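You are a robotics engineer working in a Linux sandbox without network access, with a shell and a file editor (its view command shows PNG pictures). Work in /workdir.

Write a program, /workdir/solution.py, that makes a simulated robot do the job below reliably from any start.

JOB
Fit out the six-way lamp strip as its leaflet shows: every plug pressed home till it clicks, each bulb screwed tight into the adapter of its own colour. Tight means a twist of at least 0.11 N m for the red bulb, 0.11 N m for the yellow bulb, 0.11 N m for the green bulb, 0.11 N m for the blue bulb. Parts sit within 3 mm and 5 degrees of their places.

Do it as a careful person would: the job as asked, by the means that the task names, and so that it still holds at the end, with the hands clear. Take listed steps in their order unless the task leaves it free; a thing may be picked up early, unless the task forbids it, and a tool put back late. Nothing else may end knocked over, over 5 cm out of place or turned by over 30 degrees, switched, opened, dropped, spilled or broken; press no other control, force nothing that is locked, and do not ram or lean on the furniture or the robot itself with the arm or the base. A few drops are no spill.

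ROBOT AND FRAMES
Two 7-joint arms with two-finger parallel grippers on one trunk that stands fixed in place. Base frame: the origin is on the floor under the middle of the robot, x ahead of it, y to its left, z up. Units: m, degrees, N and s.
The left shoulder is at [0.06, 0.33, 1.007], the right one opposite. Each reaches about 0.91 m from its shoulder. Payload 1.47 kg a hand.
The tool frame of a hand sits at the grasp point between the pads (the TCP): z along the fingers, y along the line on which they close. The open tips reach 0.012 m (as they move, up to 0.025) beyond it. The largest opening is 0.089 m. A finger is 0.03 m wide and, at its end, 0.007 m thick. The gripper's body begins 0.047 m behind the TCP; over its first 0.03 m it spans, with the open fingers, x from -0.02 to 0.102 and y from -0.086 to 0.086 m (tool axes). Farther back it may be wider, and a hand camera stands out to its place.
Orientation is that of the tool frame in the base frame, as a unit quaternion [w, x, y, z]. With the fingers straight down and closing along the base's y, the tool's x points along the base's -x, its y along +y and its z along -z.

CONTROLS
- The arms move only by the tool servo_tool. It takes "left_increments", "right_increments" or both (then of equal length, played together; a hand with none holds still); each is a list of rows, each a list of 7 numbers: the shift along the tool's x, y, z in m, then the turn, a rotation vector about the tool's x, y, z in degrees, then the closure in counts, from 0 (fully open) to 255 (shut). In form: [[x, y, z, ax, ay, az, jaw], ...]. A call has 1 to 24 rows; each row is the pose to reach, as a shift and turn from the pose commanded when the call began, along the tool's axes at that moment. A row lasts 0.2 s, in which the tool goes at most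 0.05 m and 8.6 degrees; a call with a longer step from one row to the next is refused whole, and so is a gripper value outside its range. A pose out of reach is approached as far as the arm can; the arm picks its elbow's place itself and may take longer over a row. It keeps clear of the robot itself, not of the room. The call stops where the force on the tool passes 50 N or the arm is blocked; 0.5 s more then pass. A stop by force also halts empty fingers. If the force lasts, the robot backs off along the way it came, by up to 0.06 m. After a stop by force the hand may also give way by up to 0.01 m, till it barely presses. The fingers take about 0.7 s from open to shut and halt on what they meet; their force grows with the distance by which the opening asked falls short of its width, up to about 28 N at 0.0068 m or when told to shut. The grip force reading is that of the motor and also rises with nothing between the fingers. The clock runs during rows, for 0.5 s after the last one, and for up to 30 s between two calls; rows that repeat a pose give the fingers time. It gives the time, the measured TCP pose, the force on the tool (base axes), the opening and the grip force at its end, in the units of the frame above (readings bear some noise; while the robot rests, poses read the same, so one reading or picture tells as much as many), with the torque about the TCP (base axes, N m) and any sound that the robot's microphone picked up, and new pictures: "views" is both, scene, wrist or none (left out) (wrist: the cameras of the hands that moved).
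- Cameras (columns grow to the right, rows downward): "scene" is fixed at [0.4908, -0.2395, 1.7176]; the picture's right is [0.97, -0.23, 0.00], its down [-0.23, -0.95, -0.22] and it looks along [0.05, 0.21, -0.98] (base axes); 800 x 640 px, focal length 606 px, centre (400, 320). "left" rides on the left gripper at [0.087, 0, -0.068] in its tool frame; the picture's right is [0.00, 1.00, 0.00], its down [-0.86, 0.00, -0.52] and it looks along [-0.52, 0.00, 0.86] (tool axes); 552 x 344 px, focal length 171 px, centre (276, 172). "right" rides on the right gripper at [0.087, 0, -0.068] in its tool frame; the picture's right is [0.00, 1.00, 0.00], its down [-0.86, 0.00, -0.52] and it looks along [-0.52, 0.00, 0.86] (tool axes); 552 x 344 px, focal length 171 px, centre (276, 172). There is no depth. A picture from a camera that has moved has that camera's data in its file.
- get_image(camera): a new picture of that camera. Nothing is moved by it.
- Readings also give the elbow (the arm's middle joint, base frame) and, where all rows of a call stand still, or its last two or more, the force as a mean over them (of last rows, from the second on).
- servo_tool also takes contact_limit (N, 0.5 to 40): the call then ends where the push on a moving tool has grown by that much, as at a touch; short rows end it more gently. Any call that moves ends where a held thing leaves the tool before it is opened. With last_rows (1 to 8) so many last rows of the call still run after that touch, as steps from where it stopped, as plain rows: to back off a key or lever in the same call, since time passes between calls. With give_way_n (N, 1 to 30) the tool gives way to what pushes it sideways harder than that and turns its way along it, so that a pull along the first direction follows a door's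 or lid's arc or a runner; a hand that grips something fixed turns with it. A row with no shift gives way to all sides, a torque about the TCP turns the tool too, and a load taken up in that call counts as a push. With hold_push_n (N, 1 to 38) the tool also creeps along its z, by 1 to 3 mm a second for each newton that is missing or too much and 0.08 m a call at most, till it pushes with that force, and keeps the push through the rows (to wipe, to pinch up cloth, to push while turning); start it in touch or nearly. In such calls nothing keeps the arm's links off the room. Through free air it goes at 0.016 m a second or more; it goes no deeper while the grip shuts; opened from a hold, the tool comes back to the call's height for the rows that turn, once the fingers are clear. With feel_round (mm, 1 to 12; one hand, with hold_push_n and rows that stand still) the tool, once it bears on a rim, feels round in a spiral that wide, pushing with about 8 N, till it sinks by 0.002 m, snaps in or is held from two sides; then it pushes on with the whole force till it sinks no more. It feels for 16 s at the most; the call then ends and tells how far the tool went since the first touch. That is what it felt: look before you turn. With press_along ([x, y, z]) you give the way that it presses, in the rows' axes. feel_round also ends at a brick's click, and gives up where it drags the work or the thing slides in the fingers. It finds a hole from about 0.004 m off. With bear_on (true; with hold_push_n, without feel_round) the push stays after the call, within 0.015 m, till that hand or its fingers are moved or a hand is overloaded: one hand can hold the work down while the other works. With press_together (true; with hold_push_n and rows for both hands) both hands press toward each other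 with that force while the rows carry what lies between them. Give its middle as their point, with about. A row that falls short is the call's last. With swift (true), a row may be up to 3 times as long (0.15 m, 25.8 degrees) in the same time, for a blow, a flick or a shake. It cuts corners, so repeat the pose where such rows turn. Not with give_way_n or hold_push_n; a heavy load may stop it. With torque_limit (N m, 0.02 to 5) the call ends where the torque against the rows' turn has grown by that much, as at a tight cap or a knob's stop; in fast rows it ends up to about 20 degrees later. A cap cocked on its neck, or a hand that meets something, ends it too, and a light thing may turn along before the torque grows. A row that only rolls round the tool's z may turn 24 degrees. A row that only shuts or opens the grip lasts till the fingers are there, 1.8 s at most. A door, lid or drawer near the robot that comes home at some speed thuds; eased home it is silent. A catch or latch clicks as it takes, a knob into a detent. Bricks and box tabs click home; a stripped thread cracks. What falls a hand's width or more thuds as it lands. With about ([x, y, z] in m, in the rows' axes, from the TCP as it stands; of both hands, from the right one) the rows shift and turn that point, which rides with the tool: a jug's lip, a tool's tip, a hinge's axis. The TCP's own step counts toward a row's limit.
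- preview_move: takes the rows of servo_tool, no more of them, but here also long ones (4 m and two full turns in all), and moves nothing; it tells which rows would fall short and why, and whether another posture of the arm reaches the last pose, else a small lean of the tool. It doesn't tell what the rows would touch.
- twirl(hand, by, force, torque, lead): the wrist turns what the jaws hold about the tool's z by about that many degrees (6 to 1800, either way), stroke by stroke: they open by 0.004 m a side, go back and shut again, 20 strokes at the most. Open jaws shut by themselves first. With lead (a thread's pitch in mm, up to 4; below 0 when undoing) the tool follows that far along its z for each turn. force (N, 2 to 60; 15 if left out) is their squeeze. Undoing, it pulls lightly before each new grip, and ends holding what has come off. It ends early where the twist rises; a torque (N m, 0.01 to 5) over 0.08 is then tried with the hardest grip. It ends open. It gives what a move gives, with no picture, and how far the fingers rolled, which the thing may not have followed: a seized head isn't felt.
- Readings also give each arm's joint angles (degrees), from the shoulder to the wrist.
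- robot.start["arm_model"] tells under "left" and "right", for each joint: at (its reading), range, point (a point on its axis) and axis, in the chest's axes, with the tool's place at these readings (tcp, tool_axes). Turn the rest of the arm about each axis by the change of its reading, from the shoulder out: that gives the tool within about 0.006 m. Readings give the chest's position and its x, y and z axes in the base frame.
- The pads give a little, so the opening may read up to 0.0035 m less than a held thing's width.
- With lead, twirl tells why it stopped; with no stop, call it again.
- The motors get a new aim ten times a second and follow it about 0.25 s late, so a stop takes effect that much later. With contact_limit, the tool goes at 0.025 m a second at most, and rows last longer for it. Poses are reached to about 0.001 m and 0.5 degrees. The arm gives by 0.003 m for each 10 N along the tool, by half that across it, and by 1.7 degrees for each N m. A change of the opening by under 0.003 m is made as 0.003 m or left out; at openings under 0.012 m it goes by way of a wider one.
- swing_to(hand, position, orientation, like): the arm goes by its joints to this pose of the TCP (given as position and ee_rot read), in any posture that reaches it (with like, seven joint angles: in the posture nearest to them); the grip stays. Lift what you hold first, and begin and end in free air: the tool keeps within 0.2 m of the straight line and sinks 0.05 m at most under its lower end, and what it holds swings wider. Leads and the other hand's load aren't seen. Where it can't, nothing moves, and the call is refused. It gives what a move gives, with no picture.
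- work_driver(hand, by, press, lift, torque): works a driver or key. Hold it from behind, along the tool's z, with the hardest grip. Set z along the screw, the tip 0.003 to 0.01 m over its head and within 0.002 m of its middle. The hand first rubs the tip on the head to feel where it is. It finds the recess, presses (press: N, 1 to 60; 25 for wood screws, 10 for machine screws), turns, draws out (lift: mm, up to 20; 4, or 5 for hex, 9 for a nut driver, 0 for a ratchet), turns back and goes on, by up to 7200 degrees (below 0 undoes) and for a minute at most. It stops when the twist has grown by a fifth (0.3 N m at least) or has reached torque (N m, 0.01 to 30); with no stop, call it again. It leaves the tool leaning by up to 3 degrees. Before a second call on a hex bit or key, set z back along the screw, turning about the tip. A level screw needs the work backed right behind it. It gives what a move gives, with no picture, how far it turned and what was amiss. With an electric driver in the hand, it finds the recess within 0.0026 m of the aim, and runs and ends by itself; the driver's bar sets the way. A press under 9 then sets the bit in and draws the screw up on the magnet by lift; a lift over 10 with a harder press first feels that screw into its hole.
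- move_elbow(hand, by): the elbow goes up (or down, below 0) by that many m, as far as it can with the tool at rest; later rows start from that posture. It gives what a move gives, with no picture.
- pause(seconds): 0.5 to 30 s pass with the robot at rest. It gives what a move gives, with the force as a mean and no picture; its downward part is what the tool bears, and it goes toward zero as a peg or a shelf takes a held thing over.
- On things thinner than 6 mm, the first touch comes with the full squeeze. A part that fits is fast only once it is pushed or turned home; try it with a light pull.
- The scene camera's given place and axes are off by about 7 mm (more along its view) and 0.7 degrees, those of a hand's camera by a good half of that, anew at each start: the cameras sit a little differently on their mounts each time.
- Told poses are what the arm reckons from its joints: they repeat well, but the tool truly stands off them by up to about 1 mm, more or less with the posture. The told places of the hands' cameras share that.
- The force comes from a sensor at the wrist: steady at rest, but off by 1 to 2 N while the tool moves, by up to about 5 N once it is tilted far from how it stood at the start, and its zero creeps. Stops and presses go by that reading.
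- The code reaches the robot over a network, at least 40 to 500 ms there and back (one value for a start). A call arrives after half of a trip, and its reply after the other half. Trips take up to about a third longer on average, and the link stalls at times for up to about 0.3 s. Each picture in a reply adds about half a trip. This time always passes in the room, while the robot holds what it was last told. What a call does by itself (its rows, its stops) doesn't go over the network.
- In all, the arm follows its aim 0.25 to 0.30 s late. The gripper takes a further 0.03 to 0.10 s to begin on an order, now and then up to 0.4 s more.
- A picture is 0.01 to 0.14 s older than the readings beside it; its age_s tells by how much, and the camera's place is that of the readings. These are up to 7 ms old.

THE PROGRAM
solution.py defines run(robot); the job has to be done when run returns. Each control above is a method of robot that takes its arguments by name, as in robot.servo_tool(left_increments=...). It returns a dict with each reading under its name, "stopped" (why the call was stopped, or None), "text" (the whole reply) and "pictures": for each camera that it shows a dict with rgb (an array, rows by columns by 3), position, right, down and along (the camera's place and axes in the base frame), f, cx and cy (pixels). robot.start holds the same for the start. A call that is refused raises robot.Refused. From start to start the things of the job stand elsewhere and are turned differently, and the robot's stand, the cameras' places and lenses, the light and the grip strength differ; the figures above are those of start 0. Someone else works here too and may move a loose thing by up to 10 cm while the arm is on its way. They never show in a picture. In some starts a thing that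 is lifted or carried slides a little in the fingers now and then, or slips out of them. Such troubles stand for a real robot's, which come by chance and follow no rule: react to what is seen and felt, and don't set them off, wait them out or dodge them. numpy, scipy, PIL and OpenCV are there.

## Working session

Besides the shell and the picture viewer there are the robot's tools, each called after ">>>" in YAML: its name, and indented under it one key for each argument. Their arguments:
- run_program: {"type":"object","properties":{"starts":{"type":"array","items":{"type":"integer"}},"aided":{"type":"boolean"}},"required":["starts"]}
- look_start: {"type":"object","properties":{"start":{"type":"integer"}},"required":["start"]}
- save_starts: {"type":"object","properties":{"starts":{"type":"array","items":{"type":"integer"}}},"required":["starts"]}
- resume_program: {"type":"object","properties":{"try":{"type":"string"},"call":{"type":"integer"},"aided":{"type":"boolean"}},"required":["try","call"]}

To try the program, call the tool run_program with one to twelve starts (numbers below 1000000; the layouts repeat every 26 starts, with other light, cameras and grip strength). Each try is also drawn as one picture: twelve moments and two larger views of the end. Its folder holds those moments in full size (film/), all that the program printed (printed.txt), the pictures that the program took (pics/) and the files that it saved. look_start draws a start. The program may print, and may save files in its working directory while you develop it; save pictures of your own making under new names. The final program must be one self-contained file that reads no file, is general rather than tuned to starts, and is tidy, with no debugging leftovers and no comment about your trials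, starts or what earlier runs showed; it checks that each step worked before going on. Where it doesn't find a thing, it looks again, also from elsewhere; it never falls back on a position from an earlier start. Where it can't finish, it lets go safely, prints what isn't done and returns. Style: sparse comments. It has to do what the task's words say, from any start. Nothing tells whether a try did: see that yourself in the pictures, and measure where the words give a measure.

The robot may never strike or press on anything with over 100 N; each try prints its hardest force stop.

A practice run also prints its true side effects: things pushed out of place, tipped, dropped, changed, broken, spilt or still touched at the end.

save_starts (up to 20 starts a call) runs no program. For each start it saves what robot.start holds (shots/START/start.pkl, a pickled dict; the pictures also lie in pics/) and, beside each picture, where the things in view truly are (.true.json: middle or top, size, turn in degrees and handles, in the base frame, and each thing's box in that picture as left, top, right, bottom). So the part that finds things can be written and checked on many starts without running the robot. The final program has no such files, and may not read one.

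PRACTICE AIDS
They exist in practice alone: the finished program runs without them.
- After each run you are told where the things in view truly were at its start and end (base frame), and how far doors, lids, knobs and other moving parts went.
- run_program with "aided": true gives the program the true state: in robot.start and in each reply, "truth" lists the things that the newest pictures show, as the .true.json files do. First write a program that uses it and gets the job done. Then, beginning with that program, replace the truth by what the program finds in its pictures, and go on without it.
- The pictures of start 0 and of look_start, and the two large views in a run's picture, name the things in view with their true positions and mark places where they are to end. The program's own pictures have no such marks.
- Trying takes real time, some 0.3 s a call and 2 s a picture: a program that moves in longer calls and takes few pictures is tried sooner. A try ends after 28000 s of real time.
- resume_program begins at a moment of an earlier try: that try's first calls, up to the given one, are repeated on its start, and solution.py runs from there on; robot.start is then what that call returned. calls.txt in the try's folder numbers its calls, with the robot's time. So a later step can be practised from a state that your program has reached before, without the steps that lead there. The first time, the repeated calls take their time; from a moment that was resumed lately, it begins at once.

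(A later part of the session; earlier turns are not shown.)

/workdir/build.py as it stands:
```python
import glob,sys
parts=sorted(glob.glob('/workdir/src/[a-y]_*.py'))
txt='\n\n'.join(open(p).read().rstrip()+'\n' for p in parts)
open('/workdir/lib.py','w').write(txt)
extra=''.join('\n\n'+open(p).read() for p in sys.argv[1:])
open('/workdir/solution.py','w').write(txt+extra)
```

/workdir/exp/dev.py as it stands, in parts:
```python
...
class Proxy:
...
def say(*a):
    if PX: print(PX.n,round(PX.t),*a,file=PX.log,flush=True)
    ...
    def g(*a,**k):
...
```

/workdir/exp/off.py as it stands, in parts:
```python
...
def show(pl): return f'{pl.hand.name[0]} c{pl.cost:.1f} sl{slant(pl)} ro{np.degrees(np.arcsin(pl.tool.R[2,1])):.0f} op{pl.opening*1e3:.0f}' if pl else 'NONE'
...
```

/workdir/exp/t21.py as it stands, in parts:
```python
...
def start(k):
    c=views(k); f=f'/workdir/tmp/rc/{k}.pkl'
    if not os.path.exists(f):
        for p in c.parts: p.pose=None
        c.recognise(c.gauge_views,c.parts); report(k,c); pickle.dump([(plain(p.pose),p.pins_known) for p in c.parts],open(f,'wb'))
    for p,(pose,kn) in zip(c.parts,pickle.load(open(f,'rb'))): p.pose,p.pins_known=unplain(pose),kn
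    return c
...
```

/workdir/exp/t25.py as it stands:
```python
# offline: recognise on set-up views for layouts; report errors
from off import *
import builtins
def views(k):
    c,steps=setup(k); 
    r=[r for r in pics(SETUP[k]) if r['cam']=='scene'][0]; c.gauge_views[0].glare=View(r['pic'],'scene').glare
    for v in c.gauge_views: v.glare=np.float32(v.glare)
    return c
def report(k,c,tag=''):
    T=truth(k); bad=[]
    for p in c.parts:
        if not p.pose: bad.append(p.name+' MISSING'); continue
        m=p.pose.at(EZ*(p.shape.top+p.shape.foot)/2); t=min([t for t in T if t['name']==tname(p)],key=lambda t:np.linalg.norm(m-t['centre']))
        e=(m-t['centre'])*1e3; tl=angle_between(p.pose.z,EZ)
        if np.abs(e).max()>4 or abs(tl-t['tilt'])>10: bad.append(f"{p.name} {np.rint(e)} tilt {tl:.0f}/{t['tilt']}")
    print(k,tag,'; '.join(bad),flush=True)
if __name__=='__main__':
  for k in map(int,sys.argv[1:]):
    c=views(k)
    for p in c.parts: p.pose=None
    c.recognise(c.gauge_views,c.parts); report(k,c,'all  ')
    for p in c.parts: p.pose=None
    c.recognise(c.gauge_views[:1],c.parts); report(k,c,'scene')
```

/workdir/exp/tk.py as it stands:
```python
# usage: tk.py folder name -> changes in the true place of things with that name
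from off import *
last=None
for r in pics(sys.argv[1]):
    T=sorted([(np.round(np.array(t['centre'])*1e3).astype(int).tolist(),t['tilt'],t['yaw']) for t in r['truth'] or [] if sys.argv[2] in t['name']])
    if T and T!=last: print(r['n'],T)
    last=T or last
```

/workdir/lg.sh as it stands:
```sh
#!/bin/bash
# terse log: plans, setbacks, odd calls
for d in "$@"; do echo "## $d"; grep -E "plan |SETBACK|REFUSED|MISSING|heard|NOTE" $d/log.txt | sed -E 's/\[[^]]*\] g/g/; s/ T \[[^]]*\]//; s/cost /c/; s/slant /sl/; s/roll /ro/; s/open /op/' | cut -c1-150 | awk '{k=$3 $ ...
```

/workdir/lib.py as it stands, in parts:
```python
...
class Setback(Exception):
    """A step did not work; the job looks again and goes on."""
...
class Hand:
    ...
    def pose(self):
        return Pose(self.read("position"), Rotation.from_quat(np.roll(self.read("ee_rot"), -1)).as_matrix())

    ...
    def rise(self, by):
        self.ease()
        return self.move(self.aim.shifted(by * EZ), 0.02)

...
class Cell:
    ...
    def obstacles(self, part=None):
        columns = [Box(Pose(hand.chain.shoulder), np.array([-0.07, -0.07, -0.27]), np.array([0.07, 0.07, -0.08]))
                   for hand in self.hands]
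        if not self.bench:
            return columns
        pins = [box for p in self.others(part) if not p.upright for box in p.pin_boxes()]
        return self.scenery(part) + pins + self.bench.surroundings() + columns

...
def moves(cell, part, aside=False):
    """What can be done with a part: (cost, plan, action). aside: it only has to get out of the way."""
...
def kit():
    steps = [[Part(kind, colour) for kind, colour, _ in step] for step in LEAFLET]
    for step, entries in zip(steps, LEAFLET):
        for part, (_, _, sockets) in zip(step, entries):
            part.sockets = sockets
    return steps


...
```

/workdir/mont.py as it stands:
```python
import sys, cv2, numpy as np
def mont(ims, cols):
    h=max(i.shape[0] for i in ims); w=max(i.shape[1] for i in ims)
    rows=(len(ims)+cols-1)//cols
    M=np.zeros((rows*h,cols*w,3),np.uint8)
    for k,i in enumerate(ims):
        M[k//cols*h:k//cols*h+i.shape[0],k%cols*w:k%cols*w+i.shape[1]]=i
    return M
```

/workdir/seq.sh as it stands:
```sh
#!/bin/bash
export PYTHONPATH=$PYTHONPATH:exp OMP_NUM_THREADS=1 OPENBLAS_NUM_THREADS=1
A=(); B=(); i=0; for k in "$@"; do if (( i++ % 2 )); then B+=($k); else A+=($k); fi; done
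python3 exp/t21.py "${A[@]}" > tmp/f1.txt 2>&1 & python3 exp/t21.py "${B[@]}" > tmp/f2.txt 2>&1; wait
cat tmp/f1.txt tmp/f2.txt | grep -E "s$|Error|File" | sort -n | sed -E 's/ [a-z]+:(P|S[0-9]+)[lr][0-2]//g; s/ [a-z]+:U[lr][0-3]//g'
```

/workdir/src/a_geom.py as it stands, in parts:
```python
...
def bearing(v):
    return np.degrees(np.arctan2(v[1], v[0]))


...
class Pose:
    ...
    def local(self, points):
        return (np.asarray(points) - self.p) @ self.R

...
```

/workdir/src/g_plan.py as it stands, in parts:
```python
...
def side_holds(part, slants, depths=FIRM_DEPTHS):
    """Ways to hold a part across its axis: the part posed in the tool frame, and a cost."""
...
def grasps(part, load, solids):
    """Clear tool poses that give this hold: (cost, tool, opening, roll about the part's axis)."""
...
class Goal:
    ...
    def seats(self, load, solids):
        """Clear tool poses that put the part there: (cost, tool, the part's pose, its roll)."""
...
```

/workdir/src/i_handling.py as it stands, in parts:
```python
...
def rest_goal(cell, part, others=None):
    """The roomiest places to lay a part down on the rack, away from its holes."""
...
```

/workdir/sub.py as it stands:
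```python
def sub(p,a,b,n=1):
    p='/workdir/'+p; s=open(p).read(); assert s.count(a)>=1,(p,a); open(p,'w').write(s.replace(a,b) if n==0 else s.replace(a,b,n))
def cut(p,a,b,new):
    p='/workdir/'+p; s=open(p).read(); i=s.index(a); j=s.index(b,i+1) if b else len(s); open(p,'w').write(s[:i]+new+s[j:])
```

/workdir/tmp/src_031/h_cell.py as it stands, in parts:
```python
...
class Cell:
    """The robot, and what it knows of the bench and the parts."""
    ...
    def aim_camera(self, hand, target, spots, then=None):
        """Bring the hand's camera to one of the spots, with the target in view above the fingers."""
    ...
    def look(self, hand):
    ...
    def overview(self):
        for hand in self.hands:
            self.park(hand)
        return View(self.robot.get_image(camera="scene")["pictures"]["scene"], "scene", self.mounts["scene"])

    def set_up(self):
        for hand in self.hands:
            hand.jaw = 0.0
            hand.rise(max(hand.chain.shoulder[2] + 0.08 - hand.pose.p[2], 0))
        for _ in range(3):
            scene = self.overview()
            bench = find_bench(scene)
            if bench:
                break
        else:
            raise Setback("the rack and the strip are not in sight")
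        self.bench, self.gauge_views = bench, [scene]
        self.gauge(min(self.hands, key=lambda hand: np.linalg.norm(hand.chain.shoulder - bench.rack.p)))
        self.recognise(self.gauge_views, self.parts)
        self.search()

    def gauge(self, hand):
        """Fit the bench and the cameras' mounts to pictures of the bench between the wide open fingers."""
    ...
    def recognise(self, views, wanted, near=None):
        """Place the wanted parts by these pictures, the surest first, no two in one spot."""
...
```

```bash
cd /workdir && cat exp/t21.py exp/off.py; (time ./seq.sh 7 14) 2>&1 | cut -c1-400; cat tmp/f1.txt tmp/f2.txt | tail -4 | cut -c1-600
```

```text
# offline: play the whole sequence
from t25 import *
def start(k):
    c=views(k); f=f'/workdir/tmp/rc/{k}.pkl'
    if not os.path.exists(f):
        for p in c.parts: p.pose=None
        c.recognise(c.gauge_views,c.parts); report(k,c); pickle.dump([(plain(p.pose),p.pins_known) for p in c.parts],open(f,'wb'))
    for p,(pose,kn) in zip(c.parts,pickle.load(open(f,'rb'))): p.pose,p.pins_known=unplain(pose),kn
    return c
if __name__=='__main__':
  for k in map(int,sys.argv[1:]):
    c=start(k); P=c.parts; steps=[None,P[:2],P[2:6]]+[[p] for p in P[6:]]; out=[]; t=time.time()
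    for h in c.hands: h.parked=False
    for p in c.parts:
        if not p.pose: p.pose=socket_goal(c,p).sites[0]; c.fitted.append(p)
    for step in steps:
        for _ in range(16):
            pend=boxed_in(c) if step is None else [p for p in step if p not in c.fitted and p.pose]
            if not pend: break
            try: pl,a=next_move(c,pend,step is None)
            except Setback as e:
                out.append(f'!!NOWAY {[p.name for p in pend]}')
                if step is None: break
                pickle.dump((plain(state(c)),[c.parts.index(p) for p in pend]),open(f'/workdir/tmp/nw/{k}_{c.parts.index(pend[0])}.pkl','wb'))
                for p in pend:
                    p.pose=socket_goal(c,p).sites[0] if p.shape.pins else c.adapter(p).mouth(720); c.fitted.append(p)
                break
            p=pl.part; hd=hold(pl).split(); p.rests+=a is lay_down; p.pins_known|=not p.upright; nm=''.join(w[0] for w in p.name.split())
            if a is None: c.fitted.append(p); p.pose=c.adapter(p).mouth(720); tag=f'S{pl.goal.sweep}'
            else:
                s=pl.goal.seats(p.moved(pl.tool.inverse()@p.pose),c.obstacles(p)); s=within_reach(pl.hand,s,30)
                p.pose=min(s,key=lambda s:s[0]+np.linalg.norm(s[2].p-p.pose.p))[2]; tag={plug_in:'P',stand_up:'U',lay_down:'L'}[a]+('*' if p not in pend or step is None else '')
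                if a is lay_down: tag+='E' if hd[0]=='END' else hd[1]
                if a is plug_in: c.fitted.append(p)
            out.append(f'{nm}:{tag}{pl.hand.name[0]}{pl.cost:.0f}'+('!' if pl.cost>6 else ''))
        else: out.append('!!LOOP')
    print(k,' '.join(out),f'{time.time()-t:.0f}s',flush=True)
import sys,json,pickle,time,os; sys.path.insert(0,'/workdir')
exec(open('/workdir/lib.py').read()); exec(open('/workdir/exp/dev.py').read())
from PIL import Image
from mont import mont
class Fake:
    Refused=KeyError
    def __init__(s,st): s.start=st
def load(folder,n):
    k=int(folder.split('start')[1]); st=pickle.load(open(f'/workdir/shots/{k if k<32 else k%26}/start.pkl','rb'))
    steps=kit(); c=Cell(Fake(st),sum(steps,[])); restore(c,'/workdir/runs/'+folder,n); return c,steps
def show(pl): return f'{pl.hand.name[0]} c{pl.cost:.1f} sl{slant(pl)} ro{np.degrees(np.arcsin(pl.tool.R[2,1])):.0f} op{pl.opening*1e3:.0f}' if pl else 'NONE'
def pics(folder):
    f=open(f'/workdir/runs/{folder}/pics.pkl','rb'); out=[]
    while True:
        try: out.append(pickle.load(f))
        except EOFError: return out
_st=pickle.load(open('/workdir/shots/0/start.pkl','rb')); LENS=Hand(Fake(_st),'left',_st).lens
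def rec(r):
    S=unplain(r['state']); v=View(r['pic'],r['cam'],S['mounts'][r['cam']],LENS.inverse() if r['cam']!='scene' else None,r['gap'])
    parts=[p.moved(x[0]) for p,x in zip(sum(kit(),[]),S['parts']) if x[0]]; L=None
    if v.tool:
        fit_bench([v],S['bench'],S['mounts'],parts,reaches=(4,3,2,1.5,1.5),free='arm')
        L=S['hands'][r['cam']=='right'][2]; L=L and Part(*L)
    return v,S,parts,L
import glob,re
SETUP={k:(f'028_start{k}' if os.path.exists(f'/workdir/runs/028_start{k}') else f'027_start{k}' if 7<=k<=18 else f'024_start{k}') for k in range(26)}
def first(folder): return min(int(re.findall(r'cp(\d+)',f)[0]) for f in glob.glob(f'/workdir/runs/{folder}/cp*.pkl'))
def setup(k): return load(SETUP[k],first(SETUP[k]))
def truth(k):
    d=json.load(open(f'/workdir/shots/{k}/pics/000_scene.true.json')); return d if isinstance(d,list) else d.get('things',d)
7 nl:U*r6 nl:LEr1 ga:LEr2 gb:Ur4 84s
14 ra:LEr2 ga:LEr3 ya:LEr2 yb:Ul4 gb:LEl2 78s

real	1m24.636s
user	2m39.517s
sys	0m0.209s
7 nl:U*r6 nl:Pl1 nl:LEr1 nl:Ur1 nl:Pl1 ra:Ul1 ra:Pl1 ba:Ur3 ba:Pl1 ya:Pl1 ga:LEr2 ga:Ur1 ga:Pl1 rb:Ur1 rb:S75l1 yb:Ul2 yb:S75l1 gb:Ur4 gb:S45l1 bb:Ur1 bb:S45r2 84s
14 nl:Ul1 nl:Pl1 nl:Ul2 nl:Pl1 ba:Pl1 ra:LEr2 ra:Ul1 ra:Pl1 ga:LEr3 ga:Ur1 ga:Pl1 ya:LEr2 ya:Ur1 ya:Pl1 rb:Ur1 rb:S75l1 yb:Ul4 yb:S75l1 gb:LEl2 gb:Ur1 gb:S45l1 bb:Ur2 bb:S45r2 78s
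```

```bash
cd /workdir && export PYTHONPATH=$PYTHONPATH:exp OMP_NUM_THREADS=1; python3 build.py exp/dev.py; cat > exp/t30.py <<'EOF'
from t21 import *
for k in (7,14):
    c=start(k)
    for h in c.hands: h.parked=False
    for p in c.parts:
        if p.upright and p.shape.pins:
            print(k,p.name,p.pins_known,c.bench.rack.local(p.pose.p)*1e3)
            so=c.obstacles(p); g=rest_goal(c,p); print(len(g.sites))
            for sl in (50,-50,46,-46):
                for load,cost in side_holds(p,(sl,)):
                    print(sl,'%.1f'%cost,len(grasps(p,load,so)),len(g.seats(load,so)),end=' | ')
                print()
            print([ (round(m[0],1),m[2].__name__,show(m[1])) for m in moves(c,p)])
EOF
python3 exp/t30.py
```

```text
7 yellow adapter False [ 82.4 -38.5   0. ]
10
50 0.0 24 1 | 50 0.4 24 1 | 50 1.6 24 9 | 50 0.2 24 1 | 50 0.7 24 1 | 50 1.9 24 9 | 
-50 0.0 7 10 | -50 0.4 8 10 | -50 1.6 19 10 | -50 0.2 19 9 | -50 0.7 20 9 | -50 1.9 20 9 | 
46 0.0 24 1 | 46 0.4 24 1 | 46 1.6 24 1 | 46 0.2 24 1 | 46 0.7 24 1 | 46 1.9 24 1 | 
-46 0.0 19 8 | -46 0.4 20 9 | -46 1.6 20 9 | -46 0.2 22 8 | -46 0.7 23 8 | -46 1.9 24 8 | 
[(np.float64(2.7), 'lay_down', 'l c1.7 sl-50 ro-0 op53')]
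14 blue adapter False [82.4 38.4  0.2]
6
50 0.0 24 1 | 50 0.4 24 1 | 50 1.6 24 6 | 50 0.2 24 1 | 50 0.7 24 1 | 50 1.9 24 6 | 
-50 0.0 1 6 | -50 0.4 3 6 | -50 1.6 14 6 | -50 0.2 14 6 | -50 0.7 15 6 | -50 1.9 15 6 | 
46 0.0 24 1 | 46 0.4 24 1 | 46 1.6 24 1 | 46 0.2 24 1 | 46 0.7 24 1 | 46 1.9 24 1 | 
-46 0.0 14 6 | -46 0.4 15 6 | -46 1.6 15 6 | -46 0.2 16 6 | -46 0.7 20 6 | -46 1.9 19 6 | 
[(np.float64(2.9), 'lay_down', 'r c1.9 sl50 ro0 op53')]
```

```bash
cd /workdir && python3 - <<'EOF'
from sub import *
cut('src/h_cell.py','''    def set_up(self):''','''        self.recognise(self.gauge_views, self.parts)''','''    def sightings(self):
        """Pictures to seek the bench in: the scene camera's, then those of each hand held high."""
        for _ in range(2):
            yield self.overview()
        for ahead, hand in product((0.1, 0.25), self.hands):
            spot = hand.chain.shoulder * [1, 0.4, 1] + [0.33, 0, 0.2]
            with suppress(NoWay):
                self.aim_camera(hand, spot + [ahead, 0, -0.45], [spot])
                yield hand.look(self.mounts[hand.name])

    def set_up(self):
        for hand in self.hands:
            hand.jaw = 0.0
            hand.rise(max(hand.chain.shoulder[2] + 0.08 - hand.pose.p[2], 0))
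        for view in self.sightings():
            if view.camera == "scene":
                self.gauge_views = [view]
            self.bench = find_bench(view)
            if self.bench:
                with suppress(Setback):
                    self.gauge(min(self.hands, key=lambda hand: np.linalg.norm(hand.chain.shoulder - self.bench.rack.p)))
                    break
        else:
            raise Setback("the rack and the strip are not in sight")
''')
EOF
sed -n '/def sightings/,/def gauge/p' src/h_cell.py | tail -12
cat > exp/e41.py <<'EOF'
_fb=find_bench
def find_bench(v):
    b=_fb(v); say('NOTE bench',v.camera,b and b.rack.p*1e3,b and round(bearing(b.rack.R[:,0])))
    return None if v.camera=='scene' else b
def FROM_START(r):
    steps=kit(); c=Cell(r,sum(steps,[])); c.set_up(); say('NOTE done',c.bench.rack.p*1e3,[p.name for p in c.parts if not p.pose])
EOF
python3 build.py exp/dev.py exp/e41.py
```

```text
                self.gauge_views = [view]
            self.bench = find_bench(view)
            if self.bench:
                with suppress(Setback):
                    self.gauge(min(self.hands, key=lambda hand: np.linalg.norm(hand.chain.shoulder - self.bench.rack.p)))
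                    break
        else:
            raise Setback("the rack and the strip are not in sight")
        self.recognise(self.gauge_views, self.parts)
        self.search()

    def gauge(self, hand):
```

>>> run_program:
  starts: [0,2,4,6]
  aided: true

```text
start 0: the program ran to its end; ended at 28 s after 14 calls; force stops 0; side effects: none; picture: runs/033_start0/film.png
truly, at the start (base frame, m): dome night light middle [0.647, -0.169, 0.753], turned 40.0 degrees; dome night light middle [0.364, 0.224, 0.753], turned -158.0 degrees; red bulb adapter middle [0.521, 0.11, 0.75], turned 142.0 degrees; yellow bulb adapter middle [0.499, 0.032, 0.777], turned -45.0 degrees; green bulb adapter middle [0.682, -0.123, 0.75], turned -34.0 degrees; blue bulb adapter middle [0.555, -0.209, 0.75], turned -49.0 degrees; red bulb middle [0.484, -0.158, 0.749], turned -105.0 degrees; yellow bulb middle [0.478, 0.146, 0.753], turned -142.0 degrees; green bulb middle [0.355, -0.014, 0.749], turned -14.0 degrees; blue bulb middle [0.597, 0.022, 0.749], turned 145.0 degrees; lamp strip leaflet middle [0.71, 0.263, 0.863], turned -45.0 degrees; stand post middle [0.714, -0.219, 0.8], turned -45.0 degrees; stopper rod middle [0.755, -0.178, 0.806], turned -45.0 degrees
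truly, at the end (base frame, m): dome night light middle [0.647, -0.169, 0.753], turned 40.0 degrees; dome night light middle [0.364, 0.224, 0.753], turned -158.0 degrees; red bulb adapter middle [0.521, 0.11, 0.75], turned 142.0 degrees; yellow bulb adapter middle [0.499, 0.032, 0.777], turned -45.0 degrees; green bulb adapter middle [0.682, -0.123, 0.75], turned -34.0 degrees; blue bulb adapter middle [0.555, -0.209, 0.75], turned -49.0 degrees; red bulb middle [0.484, -0.158, 0.749], turned -105.0 degrees; yellow bulb middle [0.478, 0.146, 0.753], turned -142.0 degrees; green bulb middle [0.355, -0.014, 0.749], turned -14.0 degrees; blue bulb middle [0.597, 0.022, 0.749], turned 145.0 degrees; lamp strip leaflet middle [0.71, 0.263, 0.863], turned -45.0 degrees; stopper rod middle [0.755, -0.178, 0.806], turned -45.0 degrees; bean hopper middle [0.806, -0.127, 0.778], turned -45.0 degrees; stand post middle [0.714, -0.219, 0.8], turned -45.0 degrees; spacer sleeve middle [0.728, -0.325, 0.745], turned -45.0 degrees

start 2: the program ran to its end; ended at 47 s after 15 calls; force stops 0; side effects: none; picture: runs/033_start2/film.png
truly, at the start (base frame, m): dome night light middle [0.417, -0.094, 0.754], turned -166.0 degrees; dome night light middle [0.423, 0.197, 0.752], turned -43.0 degrees; red bulb adapter middle [0.238, 0.08, 0.75], turned -89.0 degrees; yellow bulb adapter middle [0.694, -0.158, 0.75], turned -95.0 degrees; green bulb adapter middle [0.636, -0.013, 0.752], turned 135.0 degrees; blue bulb adapter middle [0.471, -0.147, 0.75], turned 99.0 degrees; red bulb middle [0.6, -0.222, 0.749], turned -139.0 degrees; yellow bulb middle [0.498, 0.11, 0.749], turned -49.0 degrees; green bulb middle [0.381, 0.036, 0.772], turned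 -45.0 degrees; blue bulb middle [0.594, 0.033, 0.749], turned 58.0 degrees; lamp strip leaflet middle [0.73, 0.224, 0.863], turned -42.0 degrees; stand post middle [0.714, -0.219, 0.8], turned -45.0 degrees; stopper rod middle [0.755, -0.178, 0.806], turned -45.0 degrees
truly, at the end (base frame, m): dome night light middle [0.417, -0.094, 0.754], turned -166.0 degrees; dome night light middle [0.423, 0.197, 0.752], turned -43.0 degrees; red bulb adapter middle [0.238, 0.08, 0.75], turned -89.0 degrees; yellow bulb adapter middle [0.694, -0.158, 0.75], turned -95.0 degrees; green bulb adapter middle [0.636, -0.013, 0.752], turned 135.0 degrees; blue bulb adapter middle [0.471, -0.147, 0.75], turned 99.0 degrees; red bulb middle [0.6, -0.222, 0.749], turned -139.0 degrees; yellow bulb middle [0.498, 0.11, 0.749], turned -49.0 degrees; green bulb middle [0.381, 0.036, 0.772], turned -45.0 degrees; blue bulb middle [0.594, 0.033, 0.749], turned 58.0 degrees; lamp strip leaflet middle [0.73, 0.224, 0.863], turned -42.0 degrees

start 4: the program ran to its end; ended at 62 s after 25 calls; force stops 0; side effects: none; picture: runs/033_start4/film.png
truly, at the start (base frame, m): dome night light middle [0.522, -0.168, 0.754], turned -106.0 degrees; dome night light middle [0.36, 0.225, 0.753], turned -151.0 degrees; red bulb adapter middle [0.356, 0.132, 0.777], turned -45.0 degrees; yellow bulb adapter middle [0.319, 0.065, 0.75], turned -103.0 degrees; green bulb adapter middle [0.715, -0.04, 0.75], turned -139.0 degrees; blue bulb adapter middle [0.657, -0.17, 0.75], turned 48.0 degrees; red bulb middle [0.519, 0.187, 0.752], turned 39.0 degrees; yellow bulb middle [0.558, 0.115, 0.749], turned 147.0 degrees; green bulb middle [0.405, -0.019, 0.749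], turned 176.0 degrees; blue bulb middle [0.655, 0.013, 0.749], turned -130.0 degrees; stand post middle [0.75, -0.184, 0.8], turned -45.0 degrees; stopper rod middle [0.791, -0.143, 0.806], turned -45.0 degrees
truly, at the end (base frame, m): dome night light middle [0.522, -0.168, 0.754], turned -106.0 degrees; dome night light middle [0.36, 0.225, 0.753], turned -151.0 degrees; red bulb adapter middle [0.356, 0.132, 0.777], turned -45.0 degrees; yellow bulb adapter middle [0.319, 0.065, 0.75], turned -103.0 degrees; green bulb adapter middle [0.715, -0.04, 0.75], turned -139.0 degrees; blue bulb adapter middle [0.657, -0.17, 0.75], turned 48.0 degrees; red bulb middle [0.519, 0.187, 0.752], turned 39.0 degrees; yellow bulb middle [0.558, 0.115, 0.749], turned 147.0 degrees; green bulb middle [0.405, -0.019, 0.749], turned 176.0 degrees; blue bulb middle [0.655, 0.013, 0.749], turned -130.0 degrees; stand post middle [0.75, -0.184, 0.8], turned -45.0 degrees; stopper rod middle [0.791, -0.143, 0.806], turned -45.0 degrees; spacer sleeve middle [0.764, -0.29, 0.745], turned -45.0 degrees; bean hopper middle [0.841, -0.092, 0.778], turned -45.0 degrees; clamp knob middle [0.824, -0.357, 0.741], turned -45.0 degrees; swing arm middle [0.882, -0.303, 0.741], turned -51.0 degrees

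start 6: the program ran to its end; ended at 29 s after 17 calls; force stops 0; side effects: none; picture: runs/033_start6/film.png
truly, at the start (base frame, m): dome night light middle [0.462, -0.197, 0.754], turned -144.0 degrees; dome night light middle [0.374, 0.164, 0.754], turned -139.0 degrees; red bulb adapter middle [0.346, -0.094, 0.75], turned 166.0 degrees; yellow bulb adapter middle [0.714, -0.17, 0.75], turned -62.0 degrees; green bulb adapter middle [0.663, -0.235, 0.75], turned 83.0 degrees; blue bulb adapter middle [0.564, -0.217, 0.777], turned -45.0 degrees; red bulb middle [0.531, -0.285, 0.749], turned -124.0 degrees; yellow bulb middle [0.464, 0.08, 0.749], turned -122.0 degrees; green bulb middle [0.259, 0.037, 0.749], turned 103.0 degrees; blue bulb middle [0.61, -0.052, 0.749], turned -51.0 degrees; stand post middle [0.714, -0.29, 0.8], turned -45.0 degrees; stopper rod middle [0.755, -0.249, 0.806], turned -45.0 degrees; spacer sleeve middle [0.728, -0.396, 0.745], turned -45.0 degrees; lamp strip leaflet middle [0.718, 0.153, 0.863], turned -44.0 degrees
truly, at the end (base frame, m): dome night light middle [0.462, -0.197, 0.754], turned -144.0 degrees; dome night light middle [0.374, 0.164, 0.754], turned -139.0 degrees; red bulb adapter middle [0.346, -0.094, 0.75], turned 166.0 degrees; yellow bulb adapter middle [0.714, -0.17, 0.75], turned -62.0 degrees; green bulb adapter middle [0.663, -0.235, 0.75], turned 83.0 degrees; blue bulb adapter middle [0.564, -0.217, 0.777], turned -45.0 degrees; red bulb middle [0.531, -0.285, 0.749], turned -124.0 degrees; yellow bulb middle [0.464, 0.08, 0.749], turned -122.0 degrees; green bulb middle [0.259, 0.037, 0.749], turned 103.0 degrees; blue bulb middle [0.61, -0.052, 0.749], turned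 -51.0 degrees; lamp strip leaflet middle [0.718, 0.153, 0.863], turned -44.0 degrees; stopper rod middle [0.755, -0.249, 0.806], turned -45.0 degrees; stand post middle [0.714, -0.29, 0.8], turned -45.0 degrees; bean hopper middle [0.806, -0.198, 0.778], turned -45.0 degrees
```

```bash
cd /workdir && ./lg.sh runs/033*; grep -h gauge runs/033*/log.txt | cut -c1-150; cat runs/033*/printed.txt
```

```text
## runs/033_start0
6 11 NOTE bench scene [463.8   0.6 763. ] -45
7 11 NOTE bench scene [463.8   0.6 763. ] -45
10 20 NOTE bench left [475.8   2.9 754.7] -45
14 28 NOTE done [470.1   2.9 754.1] []
## runs/033_start2
6 10 NOTE bench scene [493.4   7.7 757.4] -45
7 10 NOTE bench scene [493.4   7.7 757.3] -45
9 16 NOTE bench left [475.9   2.5 745.9] -45
13 23   found night light MISSING
13 23   found blue adapter MISSING
15 46 NOTE done [469.7   3.6 754. ] []
## runs/033_start4
6 11 NOTE bench scene [505.8  63.7 766.3] -45
7 11 NOTE bench scene [505.8  63.7 766.3] -45
9 17 NOTE bench left [507.6  35.6 754.1] -45
13 24   found night light MISSING
13 24   found night light MISSING
13 24   found red adapter MISSING
13 24   found yellow adapter MISSING
13 24   found green adapter MISSING
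13 24   found blue adapter MISSING
15 45   found blue adapter MISSING
17 51 REFUSED swing_to right [ -11   13   15  101    5   84 -105] [ 514.9 -282.7  962.3] it found no way ther
24 61 NOTE done [505.8  39.  753.9] []
## runs/033_start6
6 8 NOTE bench scene [463.1 -57.6 755.9] -44
7 8 NOTE bench scene [463.1 -57.6 755.9] -44
10 16 NOTE bench left [466.7 -67.5 755.4] -45
17 29 NOTE done [469.7 -67.3 753.7] []
14 28 gauge left [470.1   2.9 754.1] -44.95 [ -0.1 180.   25. ] [ 2.1 -0.8 -1.   3.2  2.6  6.5] [321, 252, 251] 0.7s
13 23 gauge left [469.7   3.6 754. ] -45.05 [ -0.2 179.9  25.1] [ 4.6  4.1 -8.   6.5  0.2 -0. ] [30, 233, 234] 0.7s
13 24 gauge left [505.9  38.9 754.2] -45.07 [ -0.1 179.9  25. ] [ 2.9  2.   0.3  0.5  1.6 -1.8] [27, 238, 244] 0.7s
22 58 gauge right [505.8  39.  753.9] -45.04 [ -0.1 180.   25. ] [-0.6  1.9  0.8 -5.   3.3  1.1] [25, 238, 245, 157, 223] 0.6s
17 29 gauge right [469.7 -67.3 753.7] -44.99 [ -0.  180.1  25. ] [ 2.  -2.5  3.6  2.9  3.1 -0.5] [304, 153, 264] 0.7s
```

```bash
cd /workdir && python3 build.py exp/dev.py
```

```text
(no output)
```

>>> run_program:
  starts: [52,54,56,58,60,62,64,72]
  aided: true

```text
start 52: the program ran to its end; ended at 1137 s after 560 calls; force stops 0; side effects: none; picture: runs/034_start52/film.png
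truly, at the start (base frame, m): dome night light middle [0.647, -0.169, 0.753], turned 40.0 degrees; dome night light middle [0.364, 0.224, 0.753], turned -158.0 degrees; red bulb adapter middle [0.521, 0.11, 0.75], turned 142.0 degrees; yellow bulb adapter middle [0.499, 0.032, 0.777], turned -45.0 degrees; green bulb adapter middle [0.682, -0.123, 0.75], turned -34.0 degrees; blue bulb adapter middle [0.555, -0.209, 0.75], turned -49.0 degrees; red bulb middle [0.484, -0.158, 0.749], turned -105.0 degrees; yellow bulb middle [0.478, 0.146, 0.753], turned -142.0 degrees; green bulb middle [0.355, -0.014, 0.749], turned -14.0 degrees; blue bulb middle [0.597, 0.022, 0.749], turned 145.0 degrees; lamp strip leaflet middle [0.71, 0.263, 0.863], turned -45.0 degrees; stand post middle [0.714, -0.219, 0.8], turned -45.0 degrees; stopper rod middle [0.755, -0.178, 0.806], turned -45.0 degrees; spacer sleeve middle [0.728, -0.325, 0.745], turned -45.0 degrees
truly, at the end (base frame, m): dome night light middle [0.665, 0.063, 0.781], turned -180.0 degrees; dome night light middle [0.529, 0.199, 0.781], turned 180.0 degrees; red bulb adapter middle [0.485, 0.244, 0.785], turned 180.0 degrees; yellow bulb adapter middle [0.576, 0.153, 0.785], turned 0.0 degrees; green bulb adapter middle [0.621, 0.108, 0.785], turned 0.0 degrees; blue bulb adapter middle [0.711, 0.018, 0.785], turned 0.0 degrees; red bulb middle [0.485, 0.244, 0.841], turned -106.0 degrees; yellow bulb middle [0.576, 0.153, 0.841], turned -114.0 degrees; green bulb middle [0.621, 0.108, 0.841], turned -84.0 degrees; blue bulb middle [0.711, 0.017, 0.841], turned 172.0 degrees
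The lamp strip is fitted out.

start 54: the program ran to its end; ended at 1270 s after 639 calls; force stops 0; side effects: none; picture: runs/034_start54/film.png
truly, at the start (base frame, m): dome night light middle [0.417, -0.094, 0.754], turned -166.0 degrees; dome night light middle [0.423, 0.197, 0.752], turned -43.0 degrees; red bulb adapter middle [0.238, 0.08, 0.75], turned -89.0 degrees; yellow bulb adapter middle [0.694, -0.158, 0.75], turned -95.0 degrees; green bulb adapter middle [0.636, -0.013, 0.752], turned 135.0 degrees; blue bulb adapter middle [0.471, -0.147, 0.75], turned 99.0 degrees; red bulb middle [0.6, -0.222, 0.749], turned -139.0 degrees; yellow bulb middle [0.498, 0.11, 0.749], turned -49.0 degrees; green bulb middle [0.381, 0.036, 0.772], turned -45.0 degrees; blue bulb middle [0.594, 0.033, 0.749], turned 58.0 degrees; lamp strip leaflet middle [0.73, 0.224, 0.863], turned -42.0 degrees; stand post middle [0.714, -0.219, 0.8], turned -45.0 degrees; stopper rod middle [0.755, -0.178, 0.806], turned -45.0 degrees; spacer sleeve middle [0.728, -0.325, 0.745], turned -45.0 degrees
truly, at the end (base frame, m): dome night light middle [0.53, 0.199, 0.781], turned 180.0 degrees; dome night light middle [0.665, 0.063, 0.781], turned 0.0 degrees; red bulb adapter middle [0.485, 0.244, 0.785], turned 180.0 degrees; yellow bulb adapter middle [0.575, 0.154, 0.785], turned 180.0 degrees; green bulb adapter middle [0.621, 0.108, 0.785], turned 180.0 degrees; blue bulb adapter middle [0.712, 0.018, 0.785], turned 180.0 degrees; red bulb middle [0.486, 0.244, 0.841], turned -142.0 degrees; yellow bulb middle [0.576, 0.154, 0.841], turned -107.0 degrees; green bulb middle [0.621, 0.108, 0.841], turned -19.0 degrees; blue bulb middle [0.712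, 0.018, 0.841], turned -84.0 degrees
The lamp strip is fitted out.

start 56: the program ran to its end; ended at 1242 s after 623 calls; force stops 0; side effects: none; picture: runs/034_start56/film.png
truly, at the start (base frame, m): dome night light middle [0.522, -0.168, 0.754], turned -106.0 degrees; dome night light middle [0.36, 0.225, 0.753], turned -151.0 degrees; red bulb adapter middle [0.356, 0.132, 0.777], turned -45.0 degrees; yellow bulb adapter middle [0.319, 0.065, 0.75], turned -103.0 degrees; green bulb adapter middle [0.715, -0.04, 0.75], turned -139.0 degrees; blue bulb adapter middle [0.657, -0.17, 0.75], turned 48.0 degrees; red bulb middle [0.519, 0.187, 0.752], turned 39.0 degrees; yellow bulb middle [0.558, 0.115, 0.749], turned 147.0 degrees; green bulb middle [0.405, -0.019, 0.749], turned 176.0 degrees; blue bulb middle [0.655, 0.013, 0.749], turned -130.0 degrees; stand post middle [0.75, -0.184, 0.8], turned -45.0 degrees; stopper rod middle [0.791, -0.143, 0.806], turned -45.0 degrees; spacer sleeve middle [0.764, -0.29, 0.745], turned -45.0 degrees; bean hopper middle [0.841, -0.092, 0.778], turned -45.0 degrees
truly, at the end (base frame, m): dome night light middle [0.565, 0.234, 0.781], turned -180.0 degrees; dome night light middle [0.701, 0.098, 0.781], turned -180.0 degrees; red bulb adapter middle [0.52, 0.279, 0.785], turned 0.0 degrees; yellow bulb adapter middle [0.61, 0.189, 0.785], turned 0.0 degrees; green bulb adapter middle [0.655, 0.144, 0.785], turned -180.0 degrees; blue bulb adapter middle [0.746, 0.053, 0.785], turned 180.0 degrees; red bulb middle [0.519, 0.28, 0.841], turned -82.0 degrees; yellow bulb middle [0.61, 0.189, 0.841], turned -175.0 degrees; green bulb middle [0.187, 0.083, 0.065], turned -12.0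 degrees; blue bulb middle [0.593, -0.093, 0.773], turned -126.0 degrees
the green bulb is not where it was
not found: green bulb
not found: green bulb
not found: green bulb
not found: green bulb
not found: green bulb
not found: green bulb
not found: green bulb
not found: green bulb
not found: green bulb
Not done: green bulb, blue bulb

start 58: the program ran to its end; ended at 1197 s after 607 calls; force stops 0; side effects: none; picture: runs/034_start58/film.png
truly, at the start (base frame, m): dome night light middle [0.462, -0.197, 0.754], turned -144.0 degrees; dome night light middle [0.374, 0.164, 0.754], turned -139.0 degrees; red bulb adapter middle [0.346, -0.094, 0.75], turned 166.0 degrees; yellow bulb adapter middle [0.714, -0.17, 0.75], turned -62.0 degrees; green bulb adapter middle [0.663, -0.235, 0.75], turned 83.0 degrees; blue bulb adapter middle [0.564, -0.217, 0.777], turned -45.0 degrees; red bulb middle [0.531, -0.285, 0.749], turned -124.0 degrees; yellow bulb middle [0.464, 0.08, 0.749], turned -122.0 degrees; green bulb middle [0.259, 0.037, 0.749], turned 103.0 degrees; blue bulb middle [0.61, -0.052, 0.749], turned -51.0 degrees; lamp strip leaflet middle [0.718, 0.153, 0.863], turned -44.0 degrees; stand post middle [0.714, -0.29, 0.8], turned -45.0 degrees; stopper rod middle [0.755, -0.249, 0.806], turned -45.0 degrees; spacer sleeve middle [0.728, -0.396, 0.745], turned -45.0 degrees
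truly, at the end (base frame, m): dome night light middle [0.665, -0.008, 0.781], turned -180.0 degrees; dome night light middle [0.53, 0.128, 0.781], turned 0.0 degrees; red bulb adapter middle [0.485, 0.173, 0.785], turned 180.0 degrees; yellow bulb adapter middle [0.576, 0.083, 0.785], turned 180.0 degrees; green bulb adapter middle [0.621, 0.038, 0.785], turned 180.0 degrees; blue bulb adapter middle [0.711, -0.053, 0.785], turned 0.0 degrees; red bulb middle [0.484, 0.173, 0.841], turned -60.0 degrees; yellow bulb middle [0.575, 0.083, 0.841], turned 149.0 degrees; green bulb middle [0.62, 0.038, 0.841], turned -39.0 degrees; blue bulb middle [0.711, -0.053, 0.841], turned -114.0 degrees
the blue bulb is not where it was
The lamp strip is fitted out.

start 60: the program ran to its end; ended at 1189 s after 571 calls; force stops 0; side effects: none; picture: runs/034_start60/film.png
truly, at the start (base frame, m): dome night light middle [0.231, 0.109, 0.754], turned 101.0 degrees; dome night light middle [0.411, 0.208, 0.754], turned -57.0 degrees; red bulb adapter middle [0.293, 0.042, 0.75], turned 122.0 degrees; yellow bulb adapter middle [0.669, -0.063, 0.751], turned -133.0 degrees; green bulb adapter middle [0.656, -0.154, 0.75], turned 20.0 degrees; blue bulb adapter middle [0.513, -0.175, 0.75], turned 110.0 degrees; red bulb middle [0.449, -0.135, 0.749], turned -126.0 degrees; yellow bulb middle [0.438, 0.093, 0.772], turned -45.0 degrees; green bulb middle [0.542, 0.077, 0.749], turned -141.0 degrees; blue bulb middle [0.389, -0.05, 0.749], turned -53.0 degrees; stand post middle [0.714, -0.219, 0.8], turned -45.0 degrees; lamp strip leaflet middle [0.759, 0.225, 0.863], turned -44.0 degrees; stopper rod middle [0.755, -0.178, 0.806], turned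 -45.0 degrees
truly, at the end (base frame, m): dome night light middle [0.666, 0.063, 0.781], turned -180.0 degrees; dome night light middle [0.53, 0.199, 0.781], turned 0.0 degrees; red bulb adapter middle [0.485, 0.244, 0.785], turned 180.0 degrees; yellow bulb adapter middle [0.575, 0.154, 0.785], turned -180.0 degrees; green bulb adapter middle [0.62, 0.108, 0.785], turned 180.0 degrees; blue bulb adapter middle [0.711, 0.018, 0.785], turned -180.0 degrees; red bulb middle [0.485, 0.244, 0.841], turned -76.0 degrees; yellow bulb middle [0.519, 0.123, 0.752], turned -83.0 degrees; green bulb middle [0.543, 0.075, 0.749], turned -142.0 degrees; blue bulb middle [0.373, -0.066, 0.749], turned -124.0 degrees
the blue bulb is not where it was
the yellow bulb is not where it was
the yellow bulb has moved
the yellow bulb has moved
the fingers did not get hold of the yellow bulb
the yellow bulb has moved
the yellow bulb has moved
the yellow bulb has moved
the yellow bulb is not where it was
Not done: yellow bulb, green bulb, blue bulb

start 62: the program ran to its end; ended at 1122 s after 578 calls; force stops 0; side effects: none; picture: runs/034_start62/film.png
truly, at the start (base frame, m): dome night light middle [0.523, -0.288, 0.754], turned -72.0 degrees; dome night light middle [0.548, -0.011, 0.753], turned -143.0 degrees; red bulb adapter middle [0.442, 0.089, 0.75], turned -129.0 degrees; yellow bulb adapter middle [0.716, -0.156, 0.75], turned 130.0 degrees; green bulb adapter middle [0.444, -0.171, 0.751], turned 30.0 degrees; blue bulb adapter middle [0.673, -0.346, 0.75], turned -49.0 degrees; red bulb middle [0.704, -0.259, 0.749], turned 129.0 degrees; yellow bulb middle [0.296, -0.038, 0.749], turned -34.0 degrees; green bulb middle [0.389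, -0.114, 0.749], turned -12.0 degrees; blue bulb middle [0.669, -0.116, 0.75], turned -123.0 degrees; stand post middle [0.75, -0.325, 0.8], turned -45.0 degrees; stopper rod middle [0.791, -0.284, 0.806], turned -45.0 degrees; spacer sleeve middle [0.764, -0.431, 0.745], turned -45.0 degrees
truly, at the end (base frame, m): dome night light middle [0.566, 0.092, 0.781], turned -180.0 degrees; dome night light middle [0.701, -0.043, 0.781], turned 0.0 degrees; red bulb adapter middle [0.52, 0.138, 0.785], turned 0.0 degrees; yellow bulb adapter middle [0.611, 0.047, 0.785], turned 180.0 degrees; green bulb adapter middle [0.656, 0.002, 0.785], turned 180.0 degrees; blue bulb adapter middle [0.746, -0.088, 0.785], turned 180.0 degrees; red bulb middle [0.52, 0.138, 0.841], turned 170.0 degrees; yellow bulb middle [0.612, 0.047, 0.841], turned -90.0 degrees; green bulb middle [0.655, 0.002, 0.841], turned -86.0 degrees; blue bulb middle [0.746, -0.088, 0.841], turned -143.0 degrees
The lamp strip is fitted out.

start 64: the program ran to its end; ended at 1297 s after 615 calls; force stops 0; side effects: none; picture: runs/034_start64/film.png
truly, at the start (base frame, m): dome night light middle [0.705, -0.208, 0.754], turned -94.0 degrees; dome night light middle [0.312, 0.015, 0.753], turned 20.0 degrees; red bulb adapter middle [0.518, 0.097, 0.75], turned -62.0 degrees; yellow bulb adapter middle [0.462, -0.114, 0.75], turned 47.0 degrees; green bulb adapter middle [0.658, -0.288, 0.75], turned -74.0 degrees; blue bulb adapter middle [0.528, -0.193, 0.751], turned -158.0 degrees; red bulb middle [0.727, -0.08, 0.752], turned 102.0 degrees; yellow bulb middle [0.473, 0.057, 0.772], turned -45.0 degrees; green bulb middle [0.376, -0.052, 0.752], turned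 121.0 degrees; blue bulb middle [0.592, 0.036, 0.749], turned -16.0 degrees; lamp strip leaflet middle [0.768, 0.218, 0.863], turned -44.0 degrees; stand post middle [0.75, -0.255, 0.8], turned -45.0 degrees
truly, at the end (base frame, m): dome night light middle [0.701, 0.028, 0.781], turned 180.0 degrees; dome night light middle [0.565, 0.163, 0.781], turned -180.0 degrees; red bulb adapter middle [0.521, 0.209, 0.785], turned 0.0 degrees; yellow bulb adapter middle [0.611, 0.118, 0.785], turned 0.0 degrees; green bulb adapter middle [0.657, 0.073, 0.785], turned 180.0 degrees; blue bulb adapter middle [0.747, -0.018, 0.785], turned 180.0 degrees; red bulb middle [0.522, 0.209, 0.841], turned 161.0 degrees; yellow bulb middle [0.612, 0.118, 0.841], turned -18.0 degrees; green bulb middle [0.657, 0.073, 0.841], turned -110.0 degrees; blue bulb middle [0.747, -0.018, 0.841], turned -131.0 degrees
The lamp strip is fitted out.

start 72: the program ran to its end; ended at 1264 s after 598 calls; force stops 0; side effects: none; picture: runs/034_start72/film.png
truly, at the start (base frame, m): dome night light middle [0.444, 0.075, 0.753], turned -107.0 degrees; dome night light middle [0.521, 0.027, 0.753], turned 166.0 degrees; red bulb adapter middle [0.474, -0.21, 0.75], turned 103.0 degrees; yellow bulb adapter middle [0.636, -0.396, 0.75], turned -155.0 degrees; green bulb adapter middle [0.545, -0.308, 0.75], turned -180.0 degrees; blue bulb adapter middle [0.775, -0.226, 0.75], turned -36.0 degrees; red bulb middle [0.702, -0.137, 0.749], turned -45.0 degrees; yellow bulb middle [0.573, -0.017, 0.749], turned 92.0 degrees; green bulb middle [0.393, -0.124, 0.749], turned -50.0 degrees; blue bulb middle [0.705, -0.299, 0.749], turned 56.0 degrees
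truly, at the end (base frame, m): dome night light middle [0.601, 0.057, 0.781], turned 180.0 degrees; dome night light middle [0.736, -0.078, 0.781], turned 180.0 degrees; red bulb adapter middle [0.556, 0.102, 0.785], turned 180.0 degrees; yellow bulb adapter middle [0.645, 0.012, 0.785], turned 180.0 degrees; green bulb adapter middle [0.691, -0.033, 0.785], turned 0.0 degrees; blue bulb adapter middle [0.782, -0.124, 0.785], turned 180.0 degrees; red bulb middle [0.555, 0.102, 0.841], turned -67.0 degrees; yellow bulb middle [0.645, 0.012, 0.841], turned 122.0 degrees; green bulb middle [0.691, -0.034, 0.841], turned -147.0 degrees; blue bulb middle [0.783, -0.124, 0.841], turned -84.0 degrees
the blue adapter is not where it was
the green bulb is not where it was
The lamp strip is fitted out.
```

```bash
cd /workdir && export PYTHONPATH=$PYTHONPATH:exp OMP_NUM_THREADS=1; python3 exp/tk.py 034_start56 "green bulb" | cut -c1-140 | tail -12; ./lg.sh runs/034_start56 | grep -v "heard\|plan" | head -40
```

```text
229 [([405, -19, 749], 78, 176.0), ([528, 62, 815], 90, -135.0)]
232 [([405, -19, 749], 78, 176.0), ([472, 128, 808], 1, -178.0)]
241 [([405, -19, 749], 78, 176.0), ([472, 127, 777], 0, -178.0)]
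245 [([405, -19, 749], 78, 176.0), ([472, 128, 817], 0, -178.0)]
247 [([405, -19, 749], 78, 176.0), ([657, 143, 825], 0, -178.0)]
257 [([405, -19, 749], 78, 176.0), ([655, 144, 785], 0, -180.0)]
266 [([403, -32, 749], 77, -117.0), ([655, 144, 785], 0, -180.0)]
268 [([188, 83, 65], 78, -13.0), ([655, 144, 785], 0, -180.0)]
277 [([188, 83, 65], 78, -12.0), ([655, 144, 785], 0, -180.0)]
399 [([187, 83, 65], 78, -12.0), ([655, 144, 785], 0, -180.0)]
532 [([187, 83, 65], 78, -11.0), ([655, 144, 785], 0, -180.0)]
535 [([187, 83, 65], 78, -12.0), ([655, 144, 785], 0, -180.0)]
## runs/034_start56
11 19 NOTE boxed ['green adapter', 'blue bulb'] 16s
16 55 NOTE pick blue bulb left c3.75 sl-78 d0 op57 ->14
29 78 NOTE boxed [] 7s
40 107 NOTE pick night light right c1.85 sl74 d9 op59 ->19
57 137 NOTE pick night light left c1.56 sl0 d5 op59 ->31
82 189 NOTE pick night light left c1.94 END op85 ->14
101 221 NOTE pick night light left c2.98 sl58 d4 op55 ->19
109 236 REFUSED swing_to left [ 49  34  11 121  79 -42 -13] [505.4  -8.1 829.9] it found no way ther
110 239 REFUSED swing_to left [ 41  22  14 132  79 -29   7] [485.8  33.  830.5] it found no way ther
117 250 NOTE pick night light left c0.97 sl12 d6 op59 ->31
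138 292 NOTE pick red adapter left c0.44 sl0 d10 op53 ->31
163 343 NOTE pick blue adapter right c1.18 sl74 d10 op53 ->19
178 369 NOTE pick blue adapter left c1.74 sl24 d10 op53 ->31
206 430 NOTE pick green adapter right c1.77 END op89 ->14
222 460 NOTE pick green adapter right c1.00 sl66 d11 op53 ->19
235 487 NOTE pick green adapter left c1.07 sl0 d11 op53 ->31
259 536 NOTE pick yellow adapter left c2.53 sl-114 d3 op53 ->14
280 575 NOTE pick yellow adapter right c1.24 sl74 d11 op53 ->19
294 599 NOTE pick yellow adapter left c1.05 sl0 d11 op53 ->31
300 611 SETBACK the green bulb is not where it was
303 616   found green bulb MISSING
305 621   found green bulb MISSING
310 630   found green bulb MISSING
315 638   found green bulb MISSING
317 642   found green bulb MISSING
317 642 NOTE pick yellow adapter left c0.90 sl0 d11 op53 ->31
339 682 NOTE pick red bulb left c1.30 sl-66 d11 op53 ->14
395 817  NOTE bore 0.179 at -61
396 818 NOTE screwed red bulb 712 sw 75 sl 0 [-1.   1.8  0.2]
401 828 NOTE pick yellow bulb left c1.82 END op87 ->14
421 863 NOTE pick yellow bulb right c1.03 sl-58 d11 op57 ->14
474 997  NOTE bore 0.163 at -62
475 998 NOTE screwed yellow bulb 711 sw 75 sl 0 [-0.5  2.   0.2]
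478 1003   found green bulb MISSING
481 1008   found green bulb MISSING
486 1017   found green bulb MISSING
491 1026   found green bulb MISSING
493 1030   found green bulb MISSING
496 1034   found green bulb MISSING
```

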